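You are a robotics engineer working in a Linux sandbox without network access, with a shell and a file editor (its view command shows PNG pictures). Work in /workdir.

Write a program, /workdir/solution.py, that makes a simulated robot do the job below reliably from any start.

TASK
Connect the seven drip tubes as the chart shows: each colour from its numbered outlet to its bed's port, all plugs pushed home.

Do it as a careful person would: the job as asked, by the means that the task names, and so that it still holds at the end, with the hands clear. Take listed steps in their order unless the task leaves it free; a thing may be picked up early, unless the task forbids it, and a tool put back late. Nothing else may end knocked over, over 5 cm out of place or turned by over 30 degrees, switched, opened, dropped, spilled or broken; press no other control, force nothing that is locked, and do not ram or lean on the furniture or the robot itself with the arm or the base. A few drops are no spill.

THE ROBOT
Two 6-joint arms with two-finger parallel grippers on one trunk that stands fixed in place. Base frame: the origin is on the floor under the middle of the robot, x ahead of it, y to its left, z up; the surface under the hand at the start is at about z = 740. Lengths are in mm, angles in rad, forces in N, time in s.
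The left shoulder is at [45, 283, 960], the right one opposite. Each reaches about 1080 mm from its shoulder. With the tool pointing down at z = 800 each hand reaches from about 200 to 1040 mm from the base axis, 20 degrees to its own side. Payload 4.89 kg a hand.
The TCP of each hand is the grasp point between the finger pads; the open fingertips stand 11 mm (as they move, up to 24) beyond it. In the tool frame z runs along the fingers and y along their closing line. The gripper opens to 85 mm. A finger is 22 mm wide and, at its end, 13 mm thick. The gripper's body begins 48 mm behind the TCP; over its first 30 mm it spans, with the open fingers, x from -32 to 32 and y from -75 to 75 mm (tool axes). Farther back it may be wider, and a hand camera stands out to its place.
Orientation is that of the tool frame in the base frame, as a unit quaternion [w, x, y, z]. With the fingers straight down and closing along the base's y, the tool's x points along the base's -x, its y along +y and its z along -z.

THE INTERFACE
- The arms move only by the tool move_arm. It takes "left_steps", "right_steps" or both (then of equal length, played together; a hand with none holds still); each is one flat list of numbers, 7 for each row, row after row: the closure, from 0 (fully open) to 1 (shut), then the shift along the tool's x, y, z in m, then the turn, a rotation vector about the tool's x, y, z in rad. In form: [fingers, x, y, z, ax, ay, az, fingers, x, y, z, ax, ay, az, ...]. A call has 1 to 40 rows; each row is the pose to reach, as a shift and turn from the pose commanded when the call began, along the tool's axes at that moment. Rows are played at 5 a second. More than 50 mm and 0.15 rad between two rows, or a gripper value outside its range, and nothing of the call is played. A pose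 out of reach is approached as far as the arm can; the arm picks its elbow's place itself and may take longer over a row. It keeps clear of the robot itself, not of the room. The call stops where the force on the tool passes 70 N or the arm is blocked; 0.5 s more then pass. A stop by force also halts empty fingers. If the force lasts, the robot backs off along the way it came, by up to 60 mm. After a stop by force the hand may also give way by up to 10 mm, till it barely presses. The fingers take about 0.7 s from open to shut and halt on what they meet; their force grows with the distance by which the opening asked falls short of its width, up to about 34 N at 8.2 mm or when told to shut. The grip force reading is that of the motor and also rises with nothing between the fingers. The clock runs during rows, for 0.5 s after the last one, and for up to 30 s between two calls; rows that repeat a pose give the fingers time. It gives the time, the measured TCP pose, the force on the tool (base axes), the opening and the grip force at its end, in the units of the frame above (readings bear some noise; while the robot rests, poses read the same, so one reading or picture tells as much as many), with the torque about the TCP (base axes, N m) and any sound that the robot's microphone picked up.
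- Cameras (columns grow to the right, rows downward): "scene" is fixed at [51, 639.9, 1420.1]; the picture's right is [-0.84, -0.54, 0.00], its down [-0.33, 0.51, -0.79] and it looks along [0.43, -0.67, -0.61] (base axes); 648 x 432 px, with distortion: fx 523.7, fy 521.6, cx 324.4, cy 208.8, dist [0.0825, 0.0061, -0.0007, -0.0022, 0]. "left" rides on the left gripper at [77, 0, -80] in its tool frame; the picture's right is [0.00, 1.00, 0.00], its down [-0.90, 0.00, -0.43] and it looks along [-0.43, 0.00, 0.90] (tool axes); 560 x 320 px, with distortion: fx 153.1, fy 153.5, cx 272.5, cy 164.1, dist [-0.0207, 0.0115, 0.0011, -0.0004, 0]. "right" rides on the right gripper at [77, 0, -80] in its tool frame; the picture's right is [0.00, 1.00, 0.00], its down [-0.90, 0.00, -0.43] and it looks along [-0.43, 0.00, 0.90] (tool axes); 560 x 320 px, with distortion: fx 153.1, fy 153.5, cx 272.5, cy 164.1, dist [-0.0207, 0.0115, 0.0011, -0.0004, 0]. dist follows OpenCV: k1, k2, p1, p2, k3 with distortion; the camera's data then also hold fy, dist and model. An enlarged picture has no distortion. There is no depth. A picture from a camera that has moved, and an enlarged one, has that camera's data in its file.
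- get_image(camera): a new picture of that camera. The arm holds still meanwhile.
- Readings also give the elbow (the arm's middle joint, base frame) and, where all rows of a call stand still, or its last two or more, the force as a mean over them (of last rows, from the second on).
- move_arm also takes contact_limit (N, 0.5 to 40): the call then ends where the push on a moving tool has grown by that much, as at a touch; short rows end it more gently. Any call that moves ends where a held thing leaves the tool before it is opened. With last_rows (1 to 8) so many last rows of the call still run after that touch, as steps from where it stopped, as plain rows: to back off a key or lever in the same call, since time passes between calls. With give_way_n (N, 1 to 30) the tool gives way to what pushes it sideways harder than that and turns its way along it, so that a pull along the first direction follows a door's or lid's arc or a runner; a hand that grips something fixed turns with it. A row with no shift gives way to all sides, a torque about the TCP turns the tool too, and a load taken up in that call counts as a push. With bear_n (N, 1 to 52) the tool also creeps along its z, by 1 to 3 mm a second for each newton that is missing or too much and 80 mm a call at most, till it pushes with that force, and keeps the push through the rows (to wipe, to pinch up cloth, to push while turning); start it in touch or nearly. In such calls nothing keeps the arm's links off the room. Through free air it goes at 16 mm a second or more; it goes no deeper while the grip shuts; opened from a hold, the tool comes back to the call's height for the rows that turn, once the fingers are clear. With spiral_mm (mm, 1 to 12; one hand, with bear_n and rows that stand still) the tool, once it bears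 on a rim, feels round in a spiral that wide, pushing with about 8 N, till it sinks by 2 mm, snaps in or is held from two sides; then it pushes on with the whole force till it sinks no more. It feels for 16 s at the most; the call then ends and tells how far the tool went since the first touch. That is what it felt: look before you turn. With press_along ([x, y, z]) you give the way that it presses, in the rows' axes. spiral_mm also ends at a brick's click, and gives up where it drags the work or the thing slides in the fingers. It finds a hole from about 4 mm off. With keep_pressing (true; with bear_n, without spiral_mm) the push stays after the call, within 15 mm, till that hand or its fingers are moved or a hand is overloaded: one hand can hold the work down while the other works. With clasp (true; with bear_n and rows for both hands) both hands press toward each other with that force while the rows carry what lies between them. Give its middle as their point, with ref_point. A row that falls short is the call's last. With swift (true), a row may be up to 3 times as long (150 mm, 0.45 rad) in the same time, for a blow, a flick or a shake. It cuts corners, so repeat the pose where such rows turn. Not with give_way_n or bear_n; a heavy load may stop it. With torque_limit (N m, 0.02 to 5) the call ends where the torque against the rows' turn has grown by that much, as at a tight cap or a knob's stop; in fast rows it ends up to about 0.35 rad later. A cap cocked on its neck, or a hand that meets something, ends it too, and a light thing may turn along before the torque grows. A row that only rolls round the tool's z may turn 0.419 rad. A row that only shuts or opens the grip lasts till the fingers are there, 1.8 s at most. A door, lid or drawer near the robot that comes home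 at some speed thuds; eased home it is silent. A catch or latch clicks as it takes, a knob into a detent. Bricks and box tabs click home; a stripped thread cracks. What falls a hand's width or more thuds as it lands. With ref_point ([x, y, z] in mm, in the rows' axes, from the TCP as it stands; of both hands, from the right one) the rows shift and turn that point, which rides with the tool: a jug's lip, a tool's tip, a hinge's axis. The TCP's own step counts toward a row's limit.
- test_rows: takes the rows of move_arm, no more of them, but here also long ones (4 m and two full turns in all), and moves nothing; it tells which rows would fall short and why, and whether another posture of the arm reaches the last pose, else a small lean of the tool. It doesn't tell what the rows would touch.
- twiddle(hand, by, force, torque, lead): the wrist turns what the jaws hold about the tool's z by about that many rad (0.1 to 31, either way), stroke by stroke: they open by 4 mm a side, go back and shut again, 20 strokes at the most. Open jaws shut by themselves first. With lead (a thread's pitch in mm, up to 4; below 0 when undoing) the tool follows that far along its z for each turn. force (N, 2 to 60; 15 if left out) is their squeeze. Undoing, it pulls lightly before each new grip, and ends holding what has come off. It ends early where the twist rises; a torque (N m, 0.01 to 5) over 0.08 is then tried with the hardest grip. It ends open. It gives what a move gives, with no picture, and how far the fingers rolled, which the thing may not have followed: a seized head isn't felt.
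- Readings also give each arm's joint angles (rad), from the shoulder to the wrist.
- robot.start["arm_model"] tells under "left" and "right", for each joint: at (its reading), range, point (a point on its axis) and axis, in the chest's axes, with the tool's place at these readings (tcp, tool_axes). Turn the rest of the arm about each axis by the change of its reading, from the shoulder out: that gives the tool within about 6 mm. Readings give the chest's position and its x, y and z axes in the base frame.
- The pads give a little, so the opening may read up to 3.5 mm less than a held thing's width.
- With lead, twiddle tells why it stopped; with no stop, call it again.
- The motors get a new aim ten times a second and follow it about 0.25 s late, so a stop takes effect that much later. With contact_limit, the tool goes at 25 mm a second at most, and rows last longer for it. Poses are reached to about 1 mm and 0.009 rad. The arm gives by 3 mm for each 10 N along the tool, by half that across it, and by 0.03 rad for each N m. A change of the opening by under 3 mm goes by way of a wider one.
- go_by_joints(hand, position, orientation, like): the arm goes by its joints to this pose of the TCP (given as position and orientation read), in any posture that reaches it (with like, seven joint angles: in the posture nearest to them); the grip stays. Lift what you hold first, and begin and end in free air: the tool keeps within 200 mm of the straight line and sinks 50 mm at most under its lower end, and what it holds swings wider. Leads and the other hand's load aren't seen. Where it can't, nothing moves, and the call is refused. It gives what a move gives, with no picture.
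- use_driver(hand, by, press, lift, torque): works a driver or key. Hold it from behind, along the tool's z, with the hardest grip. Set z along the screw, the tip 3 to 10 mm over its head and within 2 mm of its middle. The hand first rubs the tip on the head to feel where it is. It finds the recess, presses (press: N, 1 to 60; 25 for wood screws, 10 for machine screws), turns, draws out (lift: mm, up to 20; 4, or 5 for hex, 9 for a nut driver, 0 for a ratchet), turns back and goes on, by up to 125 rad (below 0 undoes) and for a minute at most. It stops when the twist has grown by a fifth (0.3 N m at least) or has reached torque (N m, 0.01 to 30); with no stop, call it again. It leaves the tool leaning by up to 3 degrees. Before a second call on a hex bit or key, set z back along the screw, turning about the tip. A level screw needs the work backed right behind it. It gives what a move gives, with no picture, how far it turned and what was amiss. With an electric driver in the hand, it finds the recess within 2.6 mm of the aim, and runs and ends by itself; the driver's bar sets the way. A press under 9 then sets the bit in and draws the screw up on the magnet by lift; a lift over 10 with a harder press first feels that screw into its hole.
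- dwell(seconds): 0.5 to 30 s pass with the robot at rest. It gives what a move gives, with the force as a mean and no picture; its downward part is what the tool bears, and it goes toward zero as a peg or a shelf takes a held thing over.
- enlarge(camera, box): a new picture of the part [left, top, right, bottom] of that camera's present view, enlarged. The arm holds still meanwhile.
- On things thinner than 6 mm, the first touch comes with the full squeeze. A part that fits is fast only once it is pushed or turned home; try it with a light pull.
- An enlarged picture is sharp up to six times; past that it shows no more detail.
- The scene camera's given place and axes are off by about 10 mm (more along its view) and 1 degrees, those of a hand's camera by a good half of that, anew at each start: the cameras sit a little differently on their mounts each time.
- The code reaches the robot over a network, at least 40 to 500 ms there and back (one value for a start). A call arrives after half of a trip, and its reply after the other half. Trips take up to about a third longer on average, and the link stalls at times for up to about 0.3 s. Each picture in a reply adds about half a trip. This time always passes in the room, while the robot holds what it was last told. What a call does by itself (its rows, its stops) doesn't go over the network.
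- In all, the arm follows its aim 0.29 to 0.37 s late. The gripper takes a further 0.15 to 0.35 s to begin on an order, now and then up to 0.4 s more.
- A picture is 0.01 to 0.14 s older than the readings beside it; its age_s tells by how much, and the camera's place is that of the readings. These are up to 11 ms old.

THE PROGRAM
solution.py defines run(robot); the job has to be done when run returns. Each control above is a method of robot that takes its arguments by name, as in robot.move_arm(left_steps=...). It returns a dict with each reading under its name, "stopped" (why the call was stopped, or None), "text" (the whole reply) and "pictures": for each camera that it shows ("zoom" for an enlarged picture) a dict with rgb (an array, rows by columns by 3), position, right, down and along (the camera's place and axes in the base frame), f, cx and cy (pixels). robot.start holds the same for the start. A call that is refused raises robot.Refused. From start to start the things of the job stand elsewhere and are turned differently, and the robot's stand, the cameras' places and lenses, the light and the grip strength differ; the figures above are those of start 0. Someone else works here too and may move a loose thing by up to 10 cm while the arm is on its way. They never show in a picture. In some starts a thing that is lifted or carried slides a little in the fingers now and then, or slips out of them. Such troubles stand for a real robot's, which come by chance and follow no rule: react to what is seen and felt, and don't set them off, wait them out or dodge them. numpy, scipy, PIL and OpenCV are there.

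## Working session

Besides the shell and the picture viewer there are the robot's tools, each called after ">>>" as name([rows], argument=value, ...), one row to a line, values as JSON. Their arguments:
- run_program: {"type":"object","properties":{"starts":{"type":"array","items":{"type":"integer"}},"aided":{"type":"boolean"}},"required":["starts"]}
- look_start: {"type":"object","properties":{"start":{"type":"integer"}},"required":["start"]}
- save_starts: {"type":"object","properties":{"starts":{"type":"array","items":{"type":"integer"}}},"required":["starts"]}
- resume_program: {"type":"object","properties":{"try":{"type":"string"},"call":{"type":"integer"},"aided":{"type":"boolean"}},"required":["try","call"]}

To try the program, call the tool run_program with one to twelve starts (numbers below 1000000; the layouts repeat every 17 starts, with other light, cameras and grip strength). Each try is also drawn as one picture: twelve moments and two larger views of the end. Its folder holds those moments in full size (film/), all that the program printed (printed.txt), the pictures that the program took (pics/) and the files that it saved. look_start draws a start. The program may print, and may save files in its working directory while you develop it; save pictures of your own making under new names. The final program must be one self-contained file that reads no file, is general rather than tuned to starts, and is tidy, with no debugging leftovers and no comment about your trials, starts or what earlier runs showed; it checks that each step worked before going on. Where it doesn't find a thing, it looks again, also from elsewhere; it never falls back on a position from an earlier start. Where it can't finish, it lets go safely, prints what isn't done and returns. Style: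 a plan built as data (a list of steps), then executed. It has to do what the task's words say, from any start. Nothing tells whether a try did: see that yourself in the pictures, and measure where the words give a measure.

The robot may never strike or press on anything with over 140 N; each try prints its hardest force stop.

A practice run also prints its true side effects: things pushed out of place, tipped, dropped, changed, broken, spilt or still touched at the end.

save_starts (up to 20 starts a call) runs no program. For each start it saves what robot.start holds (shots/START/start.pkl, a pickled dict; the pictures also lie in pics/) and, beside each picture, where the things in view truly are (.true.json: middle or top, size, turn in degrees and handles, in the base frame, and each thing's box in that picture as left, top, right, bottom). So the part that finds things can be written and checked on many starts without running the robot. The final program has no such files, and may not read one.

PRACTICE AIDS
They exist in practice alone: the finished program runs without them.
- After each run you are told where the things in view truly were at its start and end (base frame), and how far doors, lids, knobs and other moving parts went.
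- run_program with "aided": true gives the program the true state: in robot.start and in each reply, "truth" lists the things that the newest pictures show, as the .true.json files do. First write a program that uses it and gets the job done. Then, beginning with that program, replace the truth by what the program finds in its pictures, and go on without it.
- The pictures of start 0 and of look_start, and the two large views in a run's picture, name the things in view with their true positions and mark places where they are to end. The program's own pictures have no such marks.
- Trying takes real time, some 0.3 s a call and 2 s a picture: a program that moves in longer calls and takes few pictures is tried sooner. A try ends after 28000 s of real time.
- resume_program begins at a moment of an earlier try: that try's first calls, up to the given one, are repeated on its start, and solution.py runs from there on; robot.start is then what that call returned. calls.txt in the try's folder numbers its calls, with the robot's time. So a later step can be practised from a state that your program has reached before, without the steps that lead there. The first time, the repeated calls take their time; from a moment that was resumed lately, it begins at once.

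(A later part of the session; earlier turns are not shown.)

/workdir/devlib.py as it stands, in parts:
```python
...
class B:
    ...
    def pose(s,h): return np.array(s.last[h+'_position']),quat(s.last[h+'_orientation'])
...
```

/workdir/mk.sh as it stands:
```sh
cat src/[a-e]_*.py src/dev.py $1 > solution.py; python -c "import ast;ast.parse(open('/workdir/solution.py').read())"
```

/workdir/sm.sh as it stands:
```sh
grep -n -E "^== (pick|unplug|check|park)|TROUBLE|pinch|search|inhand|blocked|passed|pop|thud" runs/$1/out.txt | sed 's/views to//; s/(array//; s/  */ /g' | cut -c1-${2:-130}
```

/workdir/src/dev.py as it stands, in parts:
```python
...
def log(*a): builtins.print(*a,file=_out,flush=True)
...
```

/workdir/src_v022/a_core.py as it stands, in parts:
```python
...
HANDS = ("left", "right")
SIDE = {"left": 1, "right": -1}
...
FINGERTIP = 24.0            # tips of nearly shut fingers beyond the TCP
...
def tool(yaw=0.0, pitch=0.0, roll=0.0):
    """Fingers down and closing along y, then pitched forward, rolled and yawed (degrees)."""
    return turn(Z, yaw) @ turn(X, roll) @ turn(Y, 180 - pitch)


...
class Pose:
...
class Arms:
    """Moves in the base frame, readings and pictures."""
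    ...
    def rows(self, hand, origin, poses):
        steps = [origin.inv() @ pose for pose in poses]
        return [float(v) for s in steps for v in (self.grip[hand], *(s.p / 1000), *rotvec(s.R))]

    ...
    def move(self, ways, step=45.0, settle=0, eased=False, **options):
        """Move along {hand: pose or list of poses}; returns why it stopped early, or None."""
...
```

>>> run_program(starts=[20,33,32,18,21,23,24,27])

```text
start 20: the program ran to its end; ended at 1109 s after 537 calls; force stops 0; side effects: none; picture: runs/024_start20/film.png
truly, at the start (base frame, mm): red drip tube middle [450.0, 127.0, 744.0]; red plug middle [530.0, 58.0, 747.0], turned -102.0 degrees; red plug middle [539.0, 105.0, 747.0], turned -101.0 degrees; blue drip tube middle [336.0, 32.0, 744.0]; blue plug middle [408.0, -43.0, 752.0], turned -122.0 degrees; blue plug middle [437.0, 13.0, 747.0], turned -116.0 degrees; yellow drip tube middle [388.0, 259.0, 744.0]; yellow plug middle [480.0, 216.0, 747.0], turned -101.0 degrees; yellow plug middle [490.0, 263.0, 747.0], turned -101.0 degrees; green drip tube middle [450.0, 250.0, 755.0]; green plug middle [401.0, 167.0, 752.0], turned -41.0 degrees; green plug middle [424.0, 158.0, 753.0], turned -7.0 degrees; orange drip tube middle [471.0, -194.0, 744.0]; orange plug middle [535.0, -114.0, 747.0], turned -53.0 degrees; orange plug middle [563.0, -152.0, 747.0], turned -52.0 degrees; purple drip tube middle [364.0, -245.0, 745.0]
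truly, at the end (base frame, mm): red drip tube middle [492.0, 152.0, 788.0]; red plug middle [583.0, 235.0, 790.0], turned 91.0 degrees; red plug middle [583.0, 90.0, 790.0], turned 90.0 degrees; blue drip tube middle [503.0, 162.0, 783.0]; blue plug middle [583.0, 275.0, 790.0], turned 92.0 degrees; blue plug middle [583.0, 50.0, 790.0], turned 89.0 degrees; yellow drip tube middle [495.0, 103.0, 783.0]; yellow plug middle [583.0, 10.0, 790.0], turned -90.0 degrees; yellow plug middle [583.0, 195.0, 790.0], turned -88.0 degrees; green drip tube middle [496.0, 64.0, 779.0]; green plug middle [583.0, -30.0, 790.0], turned -91.0 degrees; green plug middle [583.0, 155.0, 790.0], turned -89.0 degrees; orange drip tube middle [490.0, -143.0, 783.0]; orange plug middle [583.0, -70.0, 790.0], turned -90.0 degrees; orange plug middle [583.0, -215.0, 790.0], turned -91.0 degrees; purple drip tube middle [495.0, -202.0, 785.0]
take_plug: stopped in row 11 (left hand): the held thing left the tool; the commanded pose is now the measured one

start 33: the program ran to its end; ended at 1034 s after 490 calls; force stops 0; side effects: none; picture: runs/024_start33/film.png
truly, at the start (base frame, mm): red drip tube middle [752.0, 159.0, 744.0]; red plug middle [852.0, 138.0, 747.0], turned -88.0 degrees; red plug middle [851.0, 186.0, 747.0], turned -88.0 degrees; blue drip tube middle [740.0, 61.0, 750.0]; blue plug middle [832.0, 27.0, 747.0], turned -104.0 degrees; blue plug middle [844.0, 73.0, 747.0], turned -104.0 degrees; yellow drip tube middle [584.0, 191.0, 744.0]; yellow plug middle [681.0, 224.0, 747.0], turned -58.0 degrees; yellow plug middle [655.0, 264.0, 747.0], turned -58.0 degrees; green drip tube middle [671.0, 38.0, 744.0]; green plug middle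 [772.0, 56.0, 747.0], turned -66.0 degrees; green plug middle [752.0, 100.0, 747.0], turned -66.0 degrees; orange drip tube middle [704.0, -183.0, 744.0]; orange plug middle [805.0, -166.0, 747.0], turned -94.0 degrees; orange plug middle [801.0, -214.0, 747.0], turned -94.0 degrees; purple drip tube middle [768.0, -227.0, 745.0]
truly, at the end (base frame, mm): red drip tube middle [790.0, 164.0, 780.0]; red plug middle [883.0, 90.0, 790.0], turned -90.0 degrees; red plug middle [883.0, 235.0, 790.0], turned -89.0 degrees; blue drip tube middle [803.0, 161.0, 789.0]; blue plug middle [883.0, 50.0, 790.0], turned -91.0 degrees; blue plug middle [883.0, 274.0, 790.0], turned -88.0 degrees; yellow drip tube middle [795.0, 103.0, 784.0]; yellow plug middle [883.0, 195.0, 790.0], turned 91.0 degrees; yellow plug middle [883.0, 10.0, 790.0], turned 90.0 degrees; green drip tube middle [795.0, 64.0, 782.0]; green plug middle [883.0, -30.0, 790.0], turned -91.0 degrees; green plug middle [883.0, 155.0, 790.0], turned -89.0 degrees; orange drip tube middle [791.0, -146.0, 781.0]; orange plug middle [883.0, -70.0, 790.0], turned -90.0 degrees; orange plug middle [883.0, -215.0, 790.0], turned -91.0 degrees; purple drip tube middle [796.0, -201.0, 779.0]

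start 32: the program ran to its end; ended at 1035 s after 502 calls; force stops 0; side effects: none; picture: runs/024_start32/film.png
truly, at the start (base frame, mm): red drip tube middle [501.0, 221.0, 744.0]; red plug middle [598.0, 253.0, 747.0], turned -58.0 degrees; red plug middle [573.0, 294.0, 747.0], turned -58.0 degrees; blue drip tube middle [494.0, -16.0, 744.0]; blue plug middle [595.0, -9.0, 747.0], turned -72.0 degrees; blue plug middle [581.0, 37.0, 747.0], turned -72.0 degrees; yellow drip tube middle [366.0, 262.0, 744.0]; yellow plug middle [468.0, 256.0, 747.0], turned -80.0 degrees; yellow plug middle [460.0, 303.0, 747.0], turned -80.0 degrees; green drip tube middle [499.0, 98.0, 744.0]; green plug middle [601.0, 90.0, 747.0], turned -80.0 degrees; green plug middle [593.0, 138.0, 747.0], turned -81.0 degrees; orange drip tube middle [421.0, -198.0, 744.0]; orange plug middle [521.0, -174.0, 747.0], turned -90.0 degrees; orange plug middle [520.0, -222.0, 747.0], turned -90.0 degrees; purple drip tube middle [483.0, -268.0, 744.0]
truly, at the end (base frame, mm): red drip tube middle [540.0, 163.0, 784.0]; red plug middle [634.0, 90.0, 790.0], turned -90.0 degrees; red plug middle [633.0, 235.0, 790.0], turned -89.0 degrees; blue drip tube middle [553.0, 163.0, 788.0]; blue plug middle [633.0, 50.0, 790.0], turned -91.0 degrees; blue plug middle [633.0, 274.0, 790.0], turned -88.0 degrees; yellow drip tube middle [545.0, 103.0, 784.0]; yellow plug middle [633.0, 195.0, 790.0], turned 91.0 degrees; yellow plug middle [633.0, 10.0, 790.0], turned 89.0 degrees; green drip tube middle [546.0, 64.0, 777.0]; green plug middle [633.0, -30.0, 790.0], turned -91.0 degrees; green plug middle [633.0, 155.0, 790.0], turned -89.0 degrees; orange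 drip tube middle [540.0, -144.0, 785.0]; orange plug middle [633.0, -70.0, 790.0], turned -90.0 degrees; orange plug middle [633.0, -215.0, 790.0], turned -92.0 degrees; purple drip tube middle [545.0, -204.0, 787.0]
pick_up_tube: the fingers missed the red tube

start 18: the program ran to its end; ended at 996 s after 488 calls; force stops 0; side effects: none; picture: runs/024_start18/film.png
truly, at the start (base frame, mm): red drip tube middle [576.0, 54.0, 746.0]; red plug middle [676.0, 61.0, 747.0], turned -73.0 degrees; red plug middle [662.0, 107.0, 748.0], turned -73.0 degrees; blue drip tube middle [567.0, -105.0, 746.0]; blue plug middle [667.0, -134.0, 747.0], turned -82.0 degrees; blue plug middle [660.0, -86.0, 747.0], turned -83.0 degrees; yellow drip tube middle [540.0, 223.0, 744.0]; yellow plug middle [641.0, 239.0, 747.0], turned -67.0 degrees; yellow plug middle [622.0, 283.0, 747.0], turned -67.0 degrees; green drip tube middle [541.0, -12.0, 744.0]; green plug middle [642.0, 10.0, 747.0], turned -60.0 degrees; green plug middle [618.0, 51.0, 747.0], turned -60.0 degrees; orange drip tube middle [564.0, -269.0, 747.0]; orange plug middle [655.0, -249.0, 747.0], turned -93.0 degrees; orange plug middle [653.0, -297.0, 747.0], turned -93.0 degrees; purple drip tube middle [414.0, -229.0, 744.0]
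truly, at the end (base frame, mm): red drip tube middle [590.0, 164.0, 781.0]; red plug middle [683.0, 90.0, 790.0], turned -90.0 degrees; red plug middle [683.0, 235.0, 790.0], turned -89.0 degrees; blue drip tube middle [605.0, 158.0, 792.0]; blue plug middle [683.0, 274.0, 790.0], turned 92.0 degrees; blue plug middle [683.0, 50.0, 790.0], turned 89.0 degrees; yellow drip tube middle [595.0, 103.0, 781.0]; yellow plug middle [683.0, 10.0, 790.0], turned -90.0 degrees; yellow plug middle [682.0, 194.0, 790.0], turned -88.0 degrees; green drip tube middle [595.0, 62.0, 787.0]; green plug middle [683.0, 155.0, 790.0], turned 91.0 degrees; green plug middle [683.0, -30.0, 790.0], turned 90.0 degrees; orange drip tube middle [595.0, -147.0, 780.0]; orange plug middle [683.0, -215.0, 790.0], turned 89.0 degrees; orange plug middle [683.0, -70.0, 790.0], turned 90.0 degrees; purple drip tube middle [596.0, -204.0, 782.0]

start 21: the program ran to its end; ended at 991 s after 521 calls; force stops 0; side effects: none; picture: runs/024_start21/film.png
truly, at the start (base frame, mm): red drip tube middle [409.0, 183.0, 744.0]; red plug middle [504.0, 147.0, 747.0], turned -97.0 degrees; red plug middle [510.0, 195.0, 747.0], turned -97.0 degrees; blue drip tube middle [422.0, -193.0, 744.0]; blue plug middle [516.0, -151.0, 747.0], turned -52.0 degrees; blue plug middle [479.0, -106.0, 747.0], turned -47.0 degrees; yellow drip tube middle [237.0, 234.0, 744.0]; yellow plug middle [315.0, 166.0, 747.0], turned -116.0 degrees; yellow plug middle [340.0, 225.0, 747.0], turned -110.0 degrees; green drip tube middle [424.0, 72.0, 744.0]; green plug middle [522.0, 45.0, 747.0], turned -92.0 degrees; green plug middle [524.0, 93.0, 747.0], turned -92.0 degrees; orange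 drip tube middle [402.0, -259.0, 746.0]; orange plug middle [488.0, -308.0, 748.0], turned -133.0 degrees; orange plug middle [470.0, -334.0, 747.0], turned -125.0 degrees; purple drip tube middle [249.0, -361.0, 744.0]
truly, at the end (base frame, mm): red drip tube middle [440.0, 113.0, 787.0]; red plug middle [533.0, 185.0, 790.0], turned 91.0 degrees; red plug middle [533.0, 40.0, 790.0], turned 90.0 degrees; blue drip tube middle [453.0, 114.0, 793.0]; blue plug middle [533.0, 225.0, 790.0], turned 91.0 degrees; blue plug middle [533.0, 0.0, 790.0], turned 89.0 degrees; yellow drip tube middle [445.0, 54.0, 786.0]; yellow plug middle [534.0, -40.0, 790.0], turned -90.0 degrees; yellow plug middle [533.0, 145.0, 790.0], turned -89.0 degrees; green drip tube middle [446.0, 14.0, 780.0]; green plug middle [533.0, -80.0, 790.0], turned -90.0 degrees; green plug middle [533.0, 105.0, 790.0], turned -89.0 degrees; orange drip tube middle [441.0, -195.0, 778.0]; orange plug middle [533.0, -120.0, 790.0], turned -90.0 degrees; orange plug middle [533.0, -265.0, 790.0], turned -91.0 degrees; purple drip tube middle [249.0, -361.0, 744.0]
pick_up_tube: the fingers missed the purple tube
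pick_up_tube: the fingers missed the purple tube
pick_up_tube: the right hand fell short of its goal
pick_up_tube: the right hand fell short of its goal
pick_up_tube: the right hand fell short of its goal
pick_up_tube: the fingers missed the purple tube
pick_up_tube: the fingers missed the purple tube
pick_up_tube: the right hand fell short of its goal
pick_up_tube: the right hand fell short of its goal
Not done: the purple tube from outlet 6 to TREE.

start 23: the program ran to its end; ended at 1137 s after 485 calls; force stops 0; side effects: none; picture: runs/024_start23/film.png
truly, at the start (base frame, mm): red drip tube middle [357.0, 240.0, 746.0]; red plug middle [447.0, 191.0, 747.0], turned -105.0 degrees; red plug middle [456.0, 229.0, 748.0], turned -111.0 degrees; blue drip tube middle [517.0, 84.0, 745.0]; blue plug middle [607.0, 40.0, 747.0], turned -106.0 degrees; blue plug middle [620.0, 86.0, 747.0], turned -106.0 degrees; yellow drip tube middle [425.0, 276.0, 744.0]; yellow plug middle [517.0, 319.0, 747.0], turned -51.0 degrees; yellow plug middle [487.0, 357.0, 747.0], turned -51.0 degrees; green drip tube middle [454.0, 102.0, 744.0]; green plug middle [548.0, 64.0, 747.0], turned -99.0 degrees; green plug middle [556.0, 111.0, 747.0], turned -99.0 degrees; orange drip tube middle [523.0, -116.0, 746.0]; orange plug middle [596.0, -49.0, 747.0], turned -56.0 degrees; orange plug middle [623.0, -88.0, 747.0], turned -55.0 degrees; purple drip tube middle [388.0, -181.0, 744.0]
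truly, at the end (base frame, mm): red drip tube middle [540.0, 264.0, 779.0]; red plug middle [634.0, 190.0, 790.0], turned -90.0 degrees; red plug middle [633.0, 335.0, 790.0], turned -89.0 degrees; blue drip tube middle [553.0, 264.0, 790.0]; blue plug middle [633.0, 375.0, 790.0], turned 92.0 degrees; blue plug middle [633.0, 150.0, 790.0], turned 89.0 degrees; yellow drip tube middle [545.0, 203.0, 783.0]; yellow plug middle [633.0, 295.0, 790.0], turned 91.0 degrees; yellow plug middle [633.0, 110.0, 790.0], turned 90.0 degrees; green drip tube middle [545.0, 165.0, 789.0]; green plug middle [633.0, 70.0, 790.0], turned -91.0 degrees; green plug middle [633.0, 255.0, 790.0], turned -89.0 degrees; orange drip tube middle [540.0, -41.0, 779.0]; orange plug middle [633.0, 30.0, 790.0], turned -90.0 degrees; orange plug middle [633.0, -115.0, 790.0], turned -91.0 degrees; purple drip tube middle [545.0, -103.0, 788.0]

start 24: the program ran to its end; ended at 1081 s after 534 calls; force stops 0; side effects: none; picture: runs/024_start24/film.png
truly, at the start (base frame, mm): red drip tube middle [474.0, 198.0, 751.0]; red plug middle [554.0, 136.0, 747.0], turned -113.0 degrees; red plug middle [573.0, 180.0, 747.0], turned -113.0 degrees; blue drip tube middle [444.0, 5.0, 744.0]; blue plug middle [545.0, 10.0, 747.0], turned -74.0 degrees; blue plug middle [532.0, 56.0, 747.0], turned -74.0 degrees; yellow drip tube middle [322.0, 210.0, 744.0]; yellow plug middle [423.0, 225.0, 747.0], turned -68.0 degrees; yellow plug middle [405.0, 269.0, 747.0], turned -68.0 degrees; green drip tube middle [393.0, 181.0, 744.0]; green plug middle [467.0, 153.0, 747.0], turned -125.0 degrees; green plug middle [495.0, 192.0, 747.0], turned -125.0 degrees; orange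 drip tube middle [475.0, -207.0, 750.0]; orange plug middle [567.0, -248.0, 747.0], turned -127.0 degrees; orange plug middle [538.0, -286.0, 748.0], turned -127.0 degrees; purple drip tube middle [370.0, -323.0, 744.0]
truly, at the end (base frame, mm): red drip tube middle [489.0, 166.0, 788.0]; red plug middle [583.0, 90.0, 790.0], turned -90.0 degrees; red plug middle [583.0, 235.0, 790.0], turned -90.0 degrees; blue drip tube middle [503.0, 163.0, 783.0]; blue plug middle [583.0, 50.0, 790.0], turned -91.0 degrees; blue plug middle [583.0, 275.0, 790.0], turned -89.0 degrees; yellow drip tube middle [495.0, 104.0, 788.0]; yellow plug middle [583.0, 10.0, 790.0], turned -91.0 degrees; yellow plug middle [583.0, 195.0, 790.0], turned -89.0 degrees; green drip tube middle [499.0, 53.0, 785.0]; green plug middle [583.0, -30.0, 790.0], turned -91.0 degrees; green plug middle [583.0, 155.0, 790.0], turned -89.0 degrees; orange drip tube middle [490.0, -145.0, 784.0]; orange plug middle [583.0, -70.0, 790.0], turned -90.0 degrees; orange plug middle [583.0, -215.0, 790.0], turned -91.0 degrees; purple drip tube middle [495.0, -203.0, 791.0]
plug_in: the red plug has slipped out
take_plug: no red plug was seen dangling

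start 27: the program ran to its end; ended at 1006 s after 476 calls; force stops 0; side effects: none; picture: runs/024_start27/film.png
truly, at the start (base frame, mm): red drip tube middle [408.0, 244.0, 744.0]; red plug middle [509.0, 257.0, 747.0], turned -69.0 degrees; red plug middle [492.0, 301.0, 747.0], turned -69.0 degrees; blue drip tube middle [510.0, 223.0, 744.0]; blue plug middle [595.0, 199.0, 747.0], turned -112.0 degrees; blue plug middle [613.0, 243.0, 747.0], turned -112.0 degrees; yellow drip tube middle [482.0, 389.0, 744.0]; yellow plug middle [583.0, 401.0, 747.0], turned -70.0 degrees; yellow plug middle [567.0, 446.0, 747.0], turned -70.0 degrees; green drip tube middle [499.0, 43.0, 754.0]; green plug middle [599.0, 54.0, 748.0], turned -69.0 degrees; green plug middle [582.0, 97.0, 748.0], turned -71.0 degrees; orange drip tube middle [496.0, -10.0, 744.0]; orange plug middle [596.0, -5.0, 747.0], turned -101.0 degrees; orange plug middle [591.0, -45.0, 747.0], turned -97.0 degrees; purple drip tube middle [452.0, -152.0, 744.0]
truly, at the end (base frame, mm): red drip tube middle [540.0, 264.0, 798.0]; red plug middle [633.0, 335.0, 790.0], turned 90.0 degrees; red plug middle [633.0, 190.0, 790.0], turned 90.0 degrees; blue drip tube middle [554.0, 267.0, 791.0]; blue plug middle [633.0, 375.0, 790.0], turned 92.0 degrees; blue plug middle [633.0, 151.0, 790.0], turned 88.0 degrees; yellow drip tube middle [545.0, 203.0, 792.0]; yellow plug middle [633.0, 295.0, 790.0], turned 91.0 degrees; yellow plug middle [633.0, 110.0, 790.0], turned 90.0 degrees; green drip tube middle [545.0, 164.0, 790.0]; green plug middle [633.0, 70.0, 790.0], turned -90.0 degrees; green plug middle [633.0, 255.0, 790.0], turned -89.0 degrees; orange drip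 tube middle [540.0, -44.0, 788.0]; orange plug middle [633.0, 30.0, 790.0], turned -90.0 degrees; orange plug middle [633.0, -115.0, 790.0], turned -91.0 degrees; purple drip tube middle [546.0, -104.0, 778.0]
```

```bash
cd /workdir && sh sm.sh 024_start21 200 | tail -60; grep -n "fell short" -B8 runs/024_start21/out.txt | cut -c1-220 | head -80
```

```text
69: inhand 30 [0.07 0. 0.34] 21.0 0.75
83: inhand 34 [0.87 0. 1.11] 21.6 0.73
92:== pick_up_tube () green call 90 cpu 23
100: pinch red [-153.1 238.5] [ 1. -0.1] 41
115: search 43 [-189.6 86.9 180.3] [ 36. 12. -92.] 0.66 next []
127: search 46 [-191.2 78.5 176.1] [ 45. -17. -88.] 0.66 next []
139: inhand 49 [-1.29 0. -0.03] 20.1 0.77
153: inhand 53 [ 0.02 0. -0.79] 22.4 0.69
162:== pick_up_tube () red call 153 cpu 36
170: pinch yellow [-249.2 323.7] [ 0.9 -0.3] 60
185: search 62 [-232.9 74.1 162.7] [ 37. 20. -91.] 0.66 next []
197: search 65 [-190.4 79.6 172.3] [ 43. -17. -89.] 0.64 next [0.42, 0.4]
209: inhand 68 [-2.09 -0. 0.4 ] 21.0 0.75
223: inhand 72 [ 2.31 0. -1.61] 22.1 0.74
232:== pick_up_tube () yellow call 216 cpu 50
239: pinch blue [-137.3 -93.3] [0.7 0.7] 79
254: search 81 [-203.5 76.9 179.6] [ 37. -13. -92.] 0.61 next []
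266: search 84 [-188.4 78.1 177.4] [ 47. 13. -87.] 0.67 next [0.27]
278: inhand 87 [ 0.28 0. -1.89] 20.4 0.72
292: inhand 91 [-0.53 0. 0.1 ] 21.3 0.73
301:== pick_up_tube () blue call 279 cpu 63
307: pinch orange [-173.1 -188. ] [ 0.8 -0.6] 98
322: search 100 [-195.8 68.8 181.6] [ 35. -16. -92.] 0.65 next [0.38]
334: search 103 [-185.3 78. 176.8] [ 42. 18. -89.] 0.7 next []
346: inhand 106 [2.52 0. 0.37] 21.6 0.65
360: inhand 110 [-0.46 0. -0.39] 21.3 0.75
369:== pick_up_tube () orange call 342 cpu 81
373: pinch purple [-252.5 -235.2] [0.9 0.4] 117
379:!! TROUBLE the fingers missed the purple tube
385:== pick_up_tube () purple call 355 cpu 85
390: pinch white [-240. -23.4] [1. 0.] 122
405: search 124 [-246.2 97.2 155.9] [ 38. -20. -90.] 0.51 next [0.24, 0.19]
417: search 127 [-185.6 82.7 168.6] [ 42. 18. -89.] 0.51 next [0.33]
429: inhand 130 [1.14 0. 0.41] 21.9 0.7
443: inhand 134 [ 0.04 -0. 1.44] 19.4 0.75
452:== pick_up_tube () white call 418 cpu 103
456: pinch purple [-247.6 -233. ] [0.9 0.4] 141
462:!! TROUBLE the fingers missed the purple tube
468:== pick_up_tube () purple call 431 cpu 106
472: pinch purple [-271.6 -242.9] [0.9 0.3] 146
477:!! TROUBLE the right hand fell short of its goal
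483:== pick_up_tube () purple call 443 cpu 109
487: pinch purple [-295.5 -252.6] [0.9 0.4] 151
490:!! TROUBLE the right hand fell short of its goal
496:== pick_up_tube () purple call 453 cpu 111
500: pinch purple [-319.6 -262.2] [0.9 0.5] 155
503:!! TROUBLE the right hand fell short of its goal
509:== pick_up_tube () purple call 463 cpu 114
513: pinch purple [-250.6 -234.8] [0.9 0.4] 159
519:!! TROUBLE the fingers missed the purple tube
525:== pick_up_tube () purple call 476 cpu 116
529: pinch purple [-229.4 -277.3] [0.9 0.4] 164
535:!! TROUBLE the fingers missed the purple tube
541:== pick_up_tube () purple call 489 cpu 119
545: pinch purple [-250.4 -288.3] [0.9 0.4] 169
550:!! TROUBLE the right hand fell short of its goal
556:== pick_up_tube () purple call 501 cpu 122
560: pinch purple [-273.8 -244.2] [0.9 0.3] 174
565:!! TROUBLE the right hand fell short of its goal
571:== check_plugs () purple call 513 cpu 125
469-  #432 t=876.9 l [-152.9  325.2  306.8] err [ 0.2  0.2 -1.1] 0.3 F [-0.9, -0.1, 0.1] op 16.5  
470-  #432 t=876.9 r [-152.9  -55.2  307.2] err [ 0.1 -0.2 -0.7] 0.4 F [0.3, 0.9, 0.6] op 17.0  
471-   option purple 1 cov 20 cost 2.0 [-271.6 -242.9]
472-  pinch purple [-271.6 -242.9] [0.9 0.3] views to 146
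473-  #437 t=882.3 r [-266.  -238.2   58.5] err [5.6 4.7 9.5] 0.4 F [0.6, -0.1, 0.8] op 17.0  
474-  #437 t=882.3 l [-169.9  408.8  310.6] err [ 0.1 -0.9  0.6] 0.6 F [-0.5, -0.4, -0.6] op 16.5  
475-  recentre [-6.8 -4.6] [94.  34.2]
476-  #439 t=884.2 r [-266.8 -238.5   57.5] err [11.6  9.  23.5] 0.5 F [0.0, 0.8, 0.5] op 16.6  
477:!! TROUBLE the right hand fell short of its goal
--
482-  #443 t=890.4 l [-170.1  409.6  310.2] err [-0.1 -0.1  0.2] 0.4 F [-0.4, 0.2, 0.0] op 24.3  
483-== pick_up_tube () purple call 443 cpu 109
484-  #444 t=892.7 l [-151.9  144.6  308.1] err [ 1.1 -0.4  0.2] 0.2 F [0.3, -0.3, -0.5] op 16.4  
485-  #444 t=892.7 r [-151.6 -234.9  308.2] err [1.4 0.1 0.3] 0.3 F [-0.4, -0.5, 0.5] op 16.8  
486-   option purple 2 cov 0 cost 5.0 [-295.5 -252.6]
487-  pinch purple [-295.5 -252.6] [0.9 0.4] views to 151
488-  #449 t=898.0 r [-285.2 -251.6   69.9] err [10.2  1.1 20.9] 2.0 F [-1.0, 0.6, 0.6] op 16.8  
489-  #449 t=898.0 l [-171.3  410.8  310.3] err [-1.3  1.1  0.3] 0.3 F [-0.5, 0.3, 0.0] op 16.4  
490:!! TROUBLE the right hand fell short of its goal
--
495-  #453 t=904.2 l [-169.8  409.9  310.4] err [0.2 0.2 0.4] 0.2 F [-0.4, -0.3, -0.2] op 24.3  
496-== pick_up_tube () purple call 453 cpu 111
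497-  #454 t=906.1 l [-155.4  234.9  307.4] err [-2.3 -0.1 -0.5] 0.5 F [0.1, -0.1, 0.2] op 16.3  
498-  #454 t=906.1 r [-152.5 -145.7  306.7] err [ 0.6 -0.7 -1.2] 0.3 F [0.1, 0.0, -0.3] op 16.8  
499-   option purple 2 cov 0 cost 4.1 [-319.6 -262.2]
500-  pinch purple [-319.6 -262.2] [0.9 0.5] views to 155
501-  #459 t=911.6 r [-301.8 -249.7   78.1] err [17.8 12.6 29.1] 3.2 F [-1.0, 0.1, -0.4] op 16.8  
502-  #459 t=911.6 l [-170.1  409.5  310.2] err [-0.1 -0.2  0.2] 0.1 F [0.5, -1.2, 0.8] op 16.3  
503:!! TROUBLE the right hand fell short of its goal
--
542-  #490 t=952.7 l [-153.4  235.1  307.9] err [-0.3  0.1  0. ] 0.2 F [0.3, 0.7, 0.5] op 16.4  
543-  #490 t=952.7 r [-151.9 -145.1  308.3] err [ 1.2 -0.1  0.4] 0.3 F [0.6, 0.0, 0.7] op 16.7  
544-   option purple 2 cov 2 cost 8.7 [-250.4 -288.3]
545-  pinch purple [-250.4 -288.3] [0.9 0.4] views to 169
546-  #495 t=958.0 r [-249.3 -285.6   56.7] err [1.  2.7 7.7] 0.8 F [-0.1, -0.1, 0.8] op 16.7  
547-  #495 t=958.0 l [-171.2  410.4  310.9] err [-1.2  0.7  0.9] 0.3 F [-0.3, 0.5, -1.2] op 16.4  
548-  recentre [-6.5 -4.9] [86.6 50. ]
549-  #497 t=959.8 r [-249.3 -285.7   56.9] err [ 7.5  7.4 22.9] 4.6 F [0.5, 0.8, 0.4] op 16.7  
550:!! TROUBLE the right hand fell short of its goal
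--
557-  #502 t=968.1 l [-152.   325.1  307.5] err [ 1.1  0.1 -0.4] 0.4 F [0.5, 0.7, -0.7] op 16.7  
558-  #502 t=968.1 r [-152.  -53.  308.] err [1.  2.  0.1] 0.3 F [-0.2, -0.2, -0.2] op 16.9  
559-   option purple 2 cov 7 cost 6.4 [-273.8 -244.2]
560-  pinch purple [-273.8 -244.2] [0.9 0.3] views to 174
561-  #507 t=973.7 r [-269.3 -237.5   58.3] err [4.5 6.7 9.3] 1.0 F [0.0, -0.1, 0.7] op 16.9  
562-  #507 t=973.7 l [-170.7  408.9  309.9] err [-0.7 -0.8 -0.1] 0.3 F [0.1, 0.9, -0.2] op 16.7  
563-  recentre [-6.9 -4.5] [92.1 39.1]
564-  #509 t=975.6 r [-269.2 -237.4   58.4] err [11.5 11.3 24.4] 4.7 F [0.6, 0.7, -0.3] op 16.9  
565:!! TROUBLE the right hand fell short of its goal
```

View /workdir/runs/024_start21/film.png

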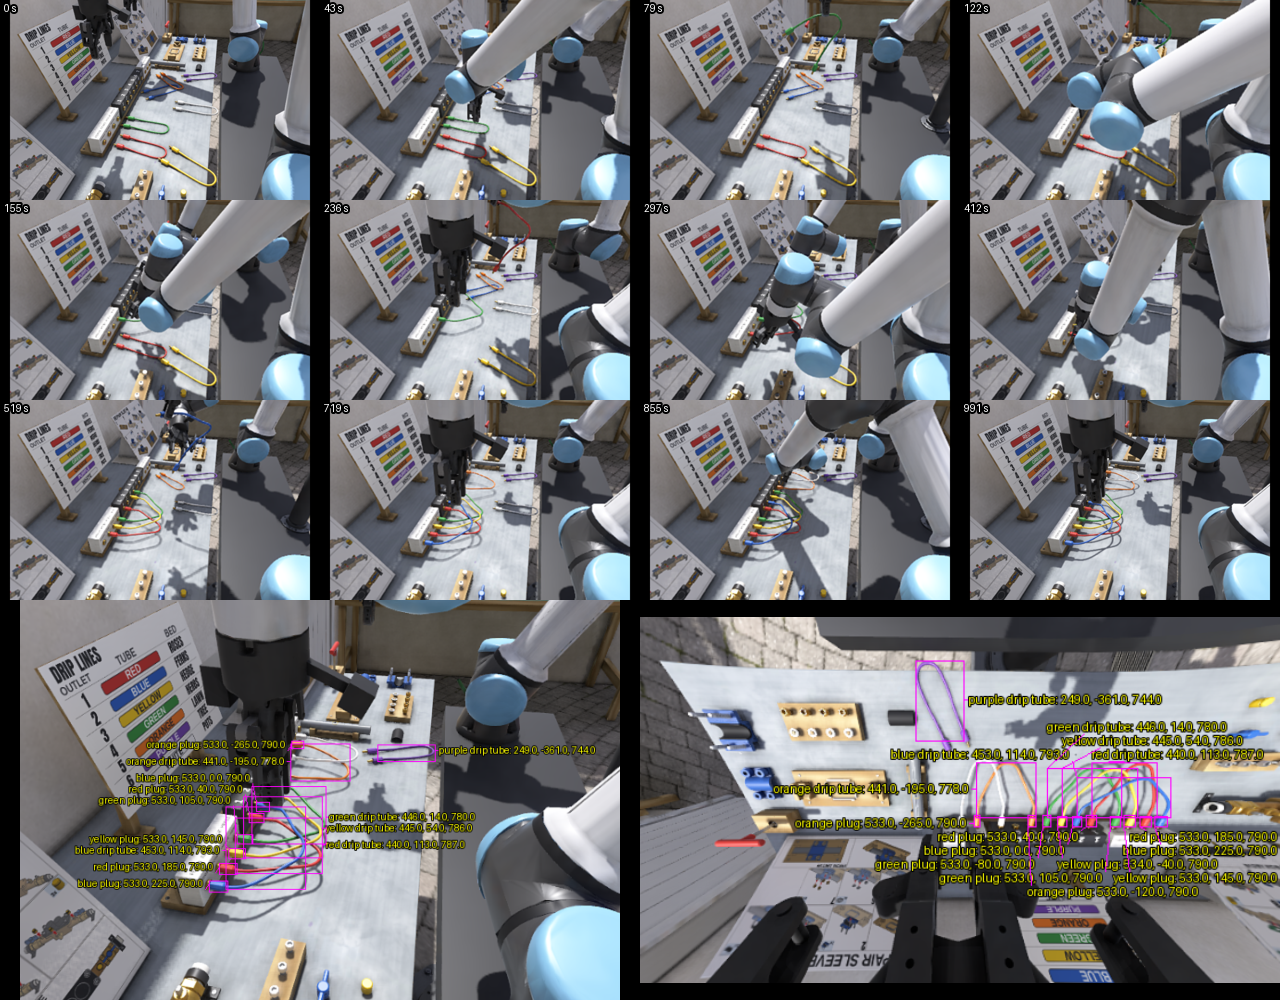

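```bash
cd /workdir && sed -n 369,384p runs/024_start21/out.txt | cut -c1-200; sed -n 525,540p runs/024_start21/out.txt | cut -c1-200; ls runs/024_start21 | head -30; grep -n -E "^ ?(35[0-4]|43[6-9])" runs/024_start21/calls.txt | cut -c1-400
```

```text
== pick_up_tube () orange call 342 cpu 81
  #343 t=705.1 l [-154.5  235.4  308.4] err [-1.4  0.4  0.5] 0.3 F [-0.1, -0.4, 0.4] op 16.5  
  #343 t=705.1 r [-152.6 -144.5  307.4] err [ 0.5  0.5 -0.5] 0.1 F [0.3, -0.3, 0.5] op 16.6  
   option purple 2 cov 0 cost 1.8 [-252.5 -235.2]
  pinch purple [-252.5 -235.2] [0.9 0.4] views to 117
  #348 t=711.3 r [-254.3 -236.4   51.5] err [-1.8 -1.2  2.5] 0.3 F [0.1, -0.8, 0.1] op 16.6  
  #348 t=711.3 l [-169.9  409.7  309.4] err [ 0.1 -0.  -0.6] 0.1 F [0.6, 0.1, 0.5] op 16.5  
  recentre [ 0.6 -1.4] [92.7 37.5]
  #350 t=713.1 r [-253.3 -236.2   46.4] err [-1.4  0.4 12.4] 0.3 F [0.5, -0.1, -0.3] op 16.6  
  #351 t=714.0 r [-253.3 -236.1   46.5] err [-1.4  0.5 62.5] 0.3 F [0.0, -0.1, 0.2] op 16.6  
!! TROUBLE the fingers missed the purple tube
== recover () purple call 351 cpu 85
  #352 t=715.6 r [-253.3 -236.1   46.5] err [0. 0. 0.] 0.0 F [-0.8, -0.7, -0.5] op 24.4  
  #353 t=717.7 r [-170.  -250.7  309.3] err [-0.  -0.4 -0.7] 0.3 F [0.0, -1.3, 0.0] op 24.4  
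  #354 t=719.2 l [-169.8  409.5  309.4] err [-0.1  0.   0.1] 0.1 F [0.7, -0.3, 0.3] op 24.4  
  #355 t=720.2 l [-169.9  409.4  310.3] err [ 0.1 -0.3  0.3] 0.1 F [0.4, -0.3, 0.4] op 24.4  
== pick_up_tube () purple call 476 cpu 116
  #477 t=936.3 l [-152.1  144.7  307.5] err [ 0.9 -0.3 -0.4] 0.3 F [-0.8, 0.3, -0.4] op 16.5  
  #477 t=936.3 r [-153.3 -234.1  308.1] err [-0.3  0.9  0.2] 0.4 F [-0.5, -0.2, -0.3] op 17.0  
   option purple 2 cov 0 cost 4.3 [-229.4 -277.3]
  pinch purple [-229.4 -277.3] [0.9 0.4] views to 164
  #482 t=941.7 r [-230.8 -277.5   50.3] err [-1.4 -0.2  1.3] 0.2 F [0.2, -0.3, 0.9] op 17.0  
  #482 t=941.7 l [-169.6  409.6  310.3] err [ 0.4 -0.1  0.3] 0.3 F [-0.2, 0.3, -1.0] op 16.5  
  recentre [ 4.5 -0. ] [89.9 43.8]
  #484 t=943.5 r [-226.2 -278.    35.1] err [-1.3 -0.7  1.1] 0.2 F [-0.5, -0.3, -0.4] op 17.0  
  #485 t=944.6 r [-224.9 -277.7   32.1] err [ 0.  -0.4 48.1] 0.2 F [0.4, -0.3, -0.5] op 17.0  
!! TROUBLE the fingers missed the purple tube
== recover () purple call 485 cpu 119
  #486 t=946.0 r [-224.8 -277.8   32.2] err [ 0.1 -0.1  0.1] 0.0 F [0.0, -0.1, -0.5] op 24.9  
  #487 t=948.3 r [-170.7 -249.3  308.6] err [-0.7  1.  -1.4] 0.6 F [0.2, 0.5, 0.1] op 24.9  
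  #488 t=949.8 l [-169.7  409.5  310.4] err [-0.1  0.1  0. ] 0.0 F [-0.1, -0.7, 0.3] op 24.3  
  #489 t=950.8 l [-169.7  409.5  310.4] err [ 0.3 -0.2  0.4] 0.3 F [0.5, 0.1, 0.3] op 24.3  
calls.txt
film
film.png
log00.pkl
log01.pkl
log02.pkl
log03.pkl
out.txt
pics
printed.txt
solution.py
350:350 713.1 s move_arm
351:351 714.0 s move_arm
352:352 715.6 s move_arm
353:353 717.7 s move_arm
354:354 719.2 s move_arm
436:436 877.7 s enlarge
437:437 882.3 s move_arm
438:438 882.5 s enlarge
439:439 884.2 s move_arm
```

```bash
cd /workdir && for s in 20 32 24; do echo "#### $s"; grep -n "TROUBLE" -B10 -A14 runs/024_start$s/out.txt | cut -c1-190; done
```

```text
#### 20
421-  #397 t=832.8 l [-281.5  184.7  174. ] err [ 1.4  0.2 -3. ] 0.4 F [-0.5, -0.4, -0.6] op 40.3  
422-  #399 t=834.6 l [-208.4  178.8  220.8] err [-2.5  0.8 -0.5] 0.2 F [0.0, -0.1, 0.0] op 40.3  
423-  #401 t=836.3 l [-129.8  189.5  176.7] err [ 1.4  1.4 -0.3] 0.2 F [0.4, 0.2, 0.1] op 40.3  
424-  search 131 [-216.6   25.8  187.4] [ 66.  -9. -75.] 0.65 next [0.25]
425-  #403 t=844.4 l [-229.2   97.2  231.9] err [0.3 0.5 2.2] 0.5 F [0.6, -0.2, 0.3] op 40.3  
426-  #404 t=846.5 l [-229.1   39.7  205.1] err [-0.5 -1.5 -1.6] 0.4 F [-0.2, 0.2, 1.1] op 40.3  
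427-  #405 t=848.2 l [-229.1   39.7  205.1] err [0. 0. 0.] 0.1 F [0.9, 0.9, 0.0] op 15.0  
428-  #406 t=849.3 l [-229.1   80.   205.2] err [ 0.  -0.2  0.1] 0.1 F [0.9, 0.0, 0.3] op 15.0  
429-  #407 t=852.1 l [-190.6  118.5  210.1] err [-10.6 -11.6   0.1] 22.4 F [-0.4, -0.2, -1.1] op 0.1 stopped in row 11 (left hand): the held thing left the tool; the commanded pose is now th
430-  #407 t=852.1 r [-179.1  -61.2  257.5] err [ 0.9  8.6 47.5] 8.7 F [0.3, 0.0, 0.0] op 14.2 stopped in row 11 (left hand): the held thing left the tool; the commanded pose is now the meas
431:!! TROUBLE stopped in row 11 (left hand): the held thing left the tool; the commanded pose is now the measured one
432-== recover () red call 407 cpu 109
433-  #408 t=853.8 l [-190.6  118.7  210. ] err [ 0.   0.2 -0.1] 0.2 F [1.6, 0.0, 0.4] op 23.9  
434-  #409 t=855.7 l [-169.8  359.   308.2] err [ 0.2 -1.2 -1.8] 0.3 F [0.2, 0.2, 0.2] op 23.9  
435-== take_plug () red call 409 cpu 109
436-  #410 t=857.3 l [-171.1  361.2  311.4] err [-1.1  1.   1.4] 0.1 F [0.2, 0.3, 0.3] op 40.1  
437-  #411 t=861.0 r [-180.1  -39.7  400.1] err [-0.1  0.1  0.1] 0.2 F [0.4, 0.7, -0.2] op 14.2  
438-  #413 t=867.5 l [-283.8  186.3  176.6] err [-0.9  1.8 -0.4] 0.4 F [-0.1, -0.5, 0.1] op 40.1  
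439-  #415 t=869.5 l [-204.4  177.5  221.5] err [ 1.5 -0.5  0.2] 0.1 F [-0.8, 0.9, 0.1] op 40.1  
440-  #417 t=871.2 l [-131.5  186.8  179.2] err [-0.3 -1.3  2.2] 0.3 F [0.5, -0.4, 0.4] op 40.1  
441-  search 134 [-156.9   14.4  182.6] [ 28. -90. -33.] 0.21 next [0.19, 0.19]
442-  #419 t=877.5 l [-297.4  224.1  185. ] err [ 0.3  3.1 -2.4] 0.2 F [0.6, 0.2, 0.4] op 40.1  
443-  #421 t=879.4 l [-206.4  221.2  240.7] err [-0.5 -0.5  0.3] 0.6 F [0.2, -0.2, 0.2] op 40.1  
444-  #423 t=881.4 l [-116.6  224.   188.8] err [-0.1 -0.6  1.4] 0.4 F [0.4, 0.5, 0.1] op 40.1  
445-  search 137 [-170.8   40.3  194.1] [-31. -75. -59.] 0.21 next [0.17, 0.16]
#### 32
97-   option yellow 2 cov 0 cost 0.0 [-291.7  263.1]
98-   option green 2 cov 0 cost 0.3 [-150.   154.6]
99-   option orange 2 cov 5 cost 0.1 [-244.8 -139.6]
100-   option purple 2 cov 8 cost 0.0 [-177.9 -263.5]
101-  pinch red [-139.3  219. ] [0.8 0.5] views to 41
102-  #96 t=175.1 l [-140.   219.1   40.8] err [-0.7  0.1 -8.2] 0.4 F [-0.3, 0.0, -0.6] op 17.0  
103-  #96 t=175.1 r [-166.  -298.   309.9] err [ 4.   2.1 -0.1] 0.4 F [-0.2, -0.3, 0.4] op 17.1  
104-  recentre [-3.6 -1.8] [87.5 48.5]
105-  #98 t=176.7 l [-143.5  217.8   35. ] err [-0.6  0.6  1. ] 0.1 F [-1.2, 0.4, -0.4] op 17.0  
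106-  #99 t=179.7 l [-142.   219.2  -11.5] err [0.9 2.  4.5] 0.1 F [0.5, -0.2, -0.5] op 17.0  
107:!! TROUBLE the fingers missed the red tube
108-== recover () red call 99 cpu 25
109-  #100 t=181.2 l [-141.9  219.2  -11.5] err [0.1 0.  0. ] 0.6 F [0.5, 0.3, 0.1] op 24.2  
110-  #101 t=183.8 l [-174.2  358.1  309.7] err [-4.2 -1.8 -0.3] 0.4 F [0.0, 1.0, -0.1] op 24.2  
111-  #102 t=185.4 r [-166.  -298.1  309.9] err [ 0.1 -0.1  0. ] 0.0 F [-0.6, 0.3, 0.1] op 23.9  
112-  #103 t=186.3 r [-170.7 -299.7  308.9] err [-0.7  0.4 -1.1] 0.3 F [0.1, -0.4, -0.4] op 23.9  
113-== pick_up_tube () red call 103 cpu 25
114-  #104 t=188.7 l [-150.6  325.3  307.2] err [ 2.4  0.3 -0.6] 0.2 F [-0.6, -0.1, 0.4] op 17.2  
115-  #104 t=188.7 r [-154.2  -57.4  307.2] err [-1.1 -2.4 -0.6] 0.3 F [0.5, -0.3, 0.6] op 17.1  
116-   option red 2 cov 0 cost 1.6 [-116.7  234.4]
117-   option blue 2 cov 0 cost 0.9 [-117.8   -2.6]
118-   option yellow 2 cov 0 cost 0.0 [-302.6  314.3]
119-   option green 2 cov 0 cost 0.6 [-137.4  156.6]
120-   option orange 2 cov 4 cost 0.0 [-239.4 -138.9]
121-   option purple 2 cov 0 cost 0.0 [-177.9 -263.5]
#### 24
57-  search 27 [-187.5   41.3  175.2] [ 46.  -9. -88.] 0.66 next [0.18]
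58-  #64 t=117.7 l [-186.3  110.5  222. ] err [ 0.7 -1.   1.7] 0.2 F [0.5, -1.7, -0.4] op 39.7  
59-  #65 t=119.6 l [-194.    57.5  197.1] err [-0.   0.9  0.2] 0.1 F [0.5, -0.6, 0.7] op 39.7  
60-  #66 t=121.4 l [-194.    57.5  197.1] err [0. 0. 0.] 0.0 F [0.7, -1.0, -0.1] op 15.2  
61-  #67 t=122.3 l [-194.    79.3  198.2] err [ 0.  -0.9  1.1] 0.0 F [-0.3, 0.3, -0.4] op 15.2  
62-  #68 t=125.5 l [-179.2  130.7  211.6] err [0.8 0.5 1.6] 0.3 F [-0.8, -0.9, -0.5] op 9.6  
63-  #68 t=125.5 r [-180.4  -69.1  209.2] err [-0.4  0.7 -0.8] 0.4 F [-0.1, 0.6, 0.4] op 14.6  
64-== plug_in ('bed',) red call 68 cpu 22
65-  #69 t=128.2 l [-98.3 273.3  78.7] err [-1.1  0.2 -0.2] 0.4 F [-0.4, 0.1, 0.4] op 4.8  
66-  #69 t=128.2 r [-97.2  57.5  79.3] err [-0.   0.6  0.4] 0.2 F [0.2, 0.7, -0.8] op 14.6  
67:!! TROUBLE the red plug has slipped out
68-== recover () red call 69 cpu 22
69-  #70 t=129.7 l [-98.4 273.2  78.6] err [-0.1 -0.1 -0.1] 0.1 F [-0.1, -0.5, -0.3] op 23.8  
70-  #71 t=131.9 l [-169.8  359.9  311.6] err [ 0.2 -0.3  1.6] 0.3 F [-0.1, 0.0, 0.9] op 23.8  heard: thud
71-== take_plug () red call 71 cpu 22
72-  #72 t=133.5 l [-169.5  359.9  309.6] err [ 0.5 -0.3 -0.4] 0.5 F [-0.6, -0.4, 0.3] op 40.2  
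73-  #73 t=138.5 r [-178.7  -40.8  400.2] err [ 1.3 -1.   0.2] 0.5 F [-0.5, -0.7, -0.7] op 14.6  
74-  #75 t=145.0 l [-282.3  184.   175.8] err [ 0.6 -0.4 -1.1] 0.3 F [-0.1, -0.9, -0.7] op 40.2  
75-  #77 t=146.6 l [-205.   179.2  220.8] err [ 0.9  1.2 -0.4] 0.2 F [0.7, 0.4, -0.3] op 40.2  
76-  #79 t=148.2 l [-131.7  186.4  179.1] err [-0.5 -1.6  2.2] 0.3 F [0.1, -0.1, -0.7] op 40.2  
77-  search 30 [-112.3  -19.3  159.3] [-32. -88. -36.] 0.13 next [0.07, 0.06]
78-  #81 t=154.0 l [-296.6  220.9  186.6] err [ 1.1 -0.1 -0.7] 0.3 F [0.5, -0.5, 0.1] op 40.2  
79-  #83 t=155.9 l [-206.5  222.2  240.3] err [-0.6  0.5 -0.1] 0.3 F [-0.9, 0.0, -0.3] op 40.2  
80-  #85 t=157.7 l [-115.6  225.7  186.8] err [ 0.9  1.1 -0.5] 0.2 F [-0.3, -0.6, -0.5] op 40.2  
81-  search 33 [-130.3   17.9  181.6] [-28. -61. -75.] 0.14 next [0.12, 0.08]
82-  #87 t=163.9 l [-293.7  209.7  246.1] err [-0.  -1.2 -0.9] 0.3 F [-0.1, 0.8, 0.2] op 40.2  
83-  #89 t=165.8 l [-204.8  193.6  295.9] err [ 1.1 -0.9 -0.2] 0.2 F [0.4, 0.2, -1.2] op 40.2  
84-  #91 t=167.7 l [-123.3  214.5  248.1] err [-2.8 -0.1  1.1] 0.2 F [0.3, 1.3, -0.1] op 40.2  
85-  search 36 [-114.9  -11.6  133.1] [-19. -29. -94.] 0.08 next [0.08, 0.08]
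86-  #93 t=173.7 l [-291.3  204.   147.6] err [-0.2 -0.6  1.7] 0.5 F [0.7, 0.0, -0.2] op 40.2  
87-  #95 t=175.5 l [-205.8  200.   195. ] err [0.1 0.5 0.2] 0.5 F [-0.8, 0.9, 0.6] op 40.2  
88-  #97 t=177.3 l [-123.2  207.9  145.4] err [-0.1 -0.3 -0.5] 0.3 F [0.2, 0.0, -0.5] op 40.2  
89-  search 39 [-117.8   24.   212.9] [ 10. -83. -55.] 0.18 next [0.17, 0.14]
90:!! TROUBLE no red plug was seen dangling
91-== recover () red call 98 cpu 37
92-  #99 t=182.5 l [-123.3  208.   145.5] err [-0.3  0.3  0.3] 0.1 F [0.4, -0.9, 1.3] op 40.2  
93-  #100 t=185.9 l [-170.1  361.1  311.1] err [-0.1  0.9  1.1] 0.4 F [-0.1, 0.2, 0.0] op 40.2  
94-== take_plug () red call 100 cpu 37
95-  #101 t=186.8 l [-169.6  360.5  309.3] err [ 0.4  0.3 -0.7] 0.3 F [-0.9, -0.3, -0.3] op 40.2  
96-  #102 t=191.2 r [-179.8  -39.6  400.6] err [0.2 0.2 0.6] 0.3 F [0.1, -0.6, -0.2] op 14.6  
97-  #104 t=197.7 l [-283.2  182.8  176.7] err [-0.3 -1.6 -0.2] 0.3 F [0.3, -0.1, -0.6] op 40.2  
98-  #106 t=199.3 l [-206.1  178.   220.3] err [-0.2  0.  -0.9] 0.6 F [-0.4, 0.5, -0.3] op 40.2  
99-  #108 t=200.9 l [-129.9  186.2  175.4] err [ 1.3 -1.8 -1.5] 0.1 F [-0.2, 0.1, 0.0] op 40.2  
100-  search 42 [-220.5   37.3  155.7] [ 62.  30. -72.] 0.67 next [0.23]
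101-  #110 t=207.2 l [-246.9   87.8  220.4] err [-0.6  0.7  2.9] 0.5 F [0.3, -0.2, -0.2] op 40.2  
102-  #111 t=209.3 l [-235.    45.   179.7] err [-0.4  2.   1.2] 0.5 F [0.2, 0.5, 0.0] op 40.2  
103-  #112 t=211.1 l [-234.9   45.   179.7] err [0.1 0.  0. ] 0.0 F [-0.9, -0.2, 0.0] op 14.2  
104-  #113 t=212.2 l [-234.8   79.5  179.9] err [ 0.1 -0.7  0.2] 0.0 F [-0.2, -0.5, 0.0] op 14.2  
```

```bash
cd /workdir && cp -r src src_v024 && cat > probe_reach.py <<'EOF'

def run(robot):
    A=Arms(robot)
    A.move({h:Pose(np.array([370.,330*SIDE[h],1100]),tool()) for h in HANDS})
    def test(h,x,y,yaw,pitch,show=False):
        R=tool(yaw,pitch)
        tip=np.array([x,y,740.])
        poses=[Pose(tip+z*Z-FINGERTIP*R[:,2],R) for z in (200,75,0)]
        r=robot.test_rows(**{h+'_steps':A.rows(h,A.pose[h],poses)})
        if show: log(h,x,y,yaw,pitch,{k:v for k,v in r.items() if k not in('pictures',)})
        return r
    test('right',288,-315,22,0,True)
    test('right',400,-315,22,0,True)
    test('right',288,-315,22,-20,True)
    test('right',288,-315,-158,0,True)
    test('left',288,-315,22,0,True)
    for yaw,pitch in ((0,0),(45,0),(-45,0),(90,0),(-90,0),(180,0),(0,-15),(0,-25)):
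        log('yaw',yaw,'pitch',pitch)
        for y in (-100,-200,-300,-400):
            log(y,[ (x,test('right',x,y,yaw,pitch)['text'][:28]) for x in (220,260,300,340)])
EOF
sh mk.sh probe_reach.py
```

```text
(no output)
```

>>> run_program(starts=[21])

```text
start 21: the program ran to its end; ended at 21 s after 134 calls; force stops 0; side effects: none; picture: runs/025_start21/film.png
truly, at the start (base frame, mm): red drip tube middle [409.0, 183.0, 744.0]; red plug middle [504.0, 147.0, 747.0], turned -97.0 degrees; red plug middle [510.0, 195.0, 747.0], turned -97.0 degrees; blue drip tube middle [422.0, -193.0, 744.0]; blue plug middle [516.0, -151.0, 747.0], turned -52.0 degrees; blue plug middle [479.0, -106.0, 747.0], turned -47.0 degrees; yellow drip tube middle [237.0, 234.0, 744.0]; yellow plug middle [315.0, 166.0, 747.0], turned -116.0 degrees; yellow plug middle [340.0, 225.0, 747.0], turned -110.0 degrees; green drip tube middle [424.0, 72.0, 744.0]; green plug middle [522.0, 45.0, 747.0], turned -92.0 degrees; green plug middle [524.0, 93.0, 747.0], turned -92.0 degrees; orange drip tube middle [402.0, -259.0, 746.0]; orange plug middle [488.0, -308.0, 748.0], turned -133.0 degrees; orange plug middle [470.0, -334.0, 747.0], turned -125.0 degrees; purple drip tube middle [249.0, -361.0, 744.0]
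truly, at the end (base frame, mm): red drip tube middle [409.0, 183.0, 744.0]; red plug middle [504.0, 147.0, 747.0], turned -97.0 degrees; red plug middle [510.0, 195.0, 747.0], turned -97.0 degrees; blue drip tube middle [422.0, -193.0, 744.0]; blue plug middle [516.0, -151.0, 747.0], turned -52.0 degrees; blue plug middle [479.0, -106.0, 747.0], turned -47.0 degrees; yellow drip tube middle [237.0, 234.0, 744.0]; yellow plug middle [315.0, 166.0, 747.0], turned -116.0 degrees; yellow plug middle [340.0, 225.0, 747.0], turned -110.0 degrees; green drip tube middle [424.0, 72.0, 744.0]; green plug middle [522.0, 45.0, 747.0], turned -92.0 degrees; green plug middle [524.0, 93.0, 747.0], turned -92.0 degrees; orange drip tube middle [402.0, -259.0, 746.0]; orange plug middle [488.0, -308.0, 748.0], turned -133.0 degrees; orange plug middle [470.0, -334.0, 747.0], turned -125.0 degrees; purple drip tube middle [249.0, -361.0, 744.0]
```

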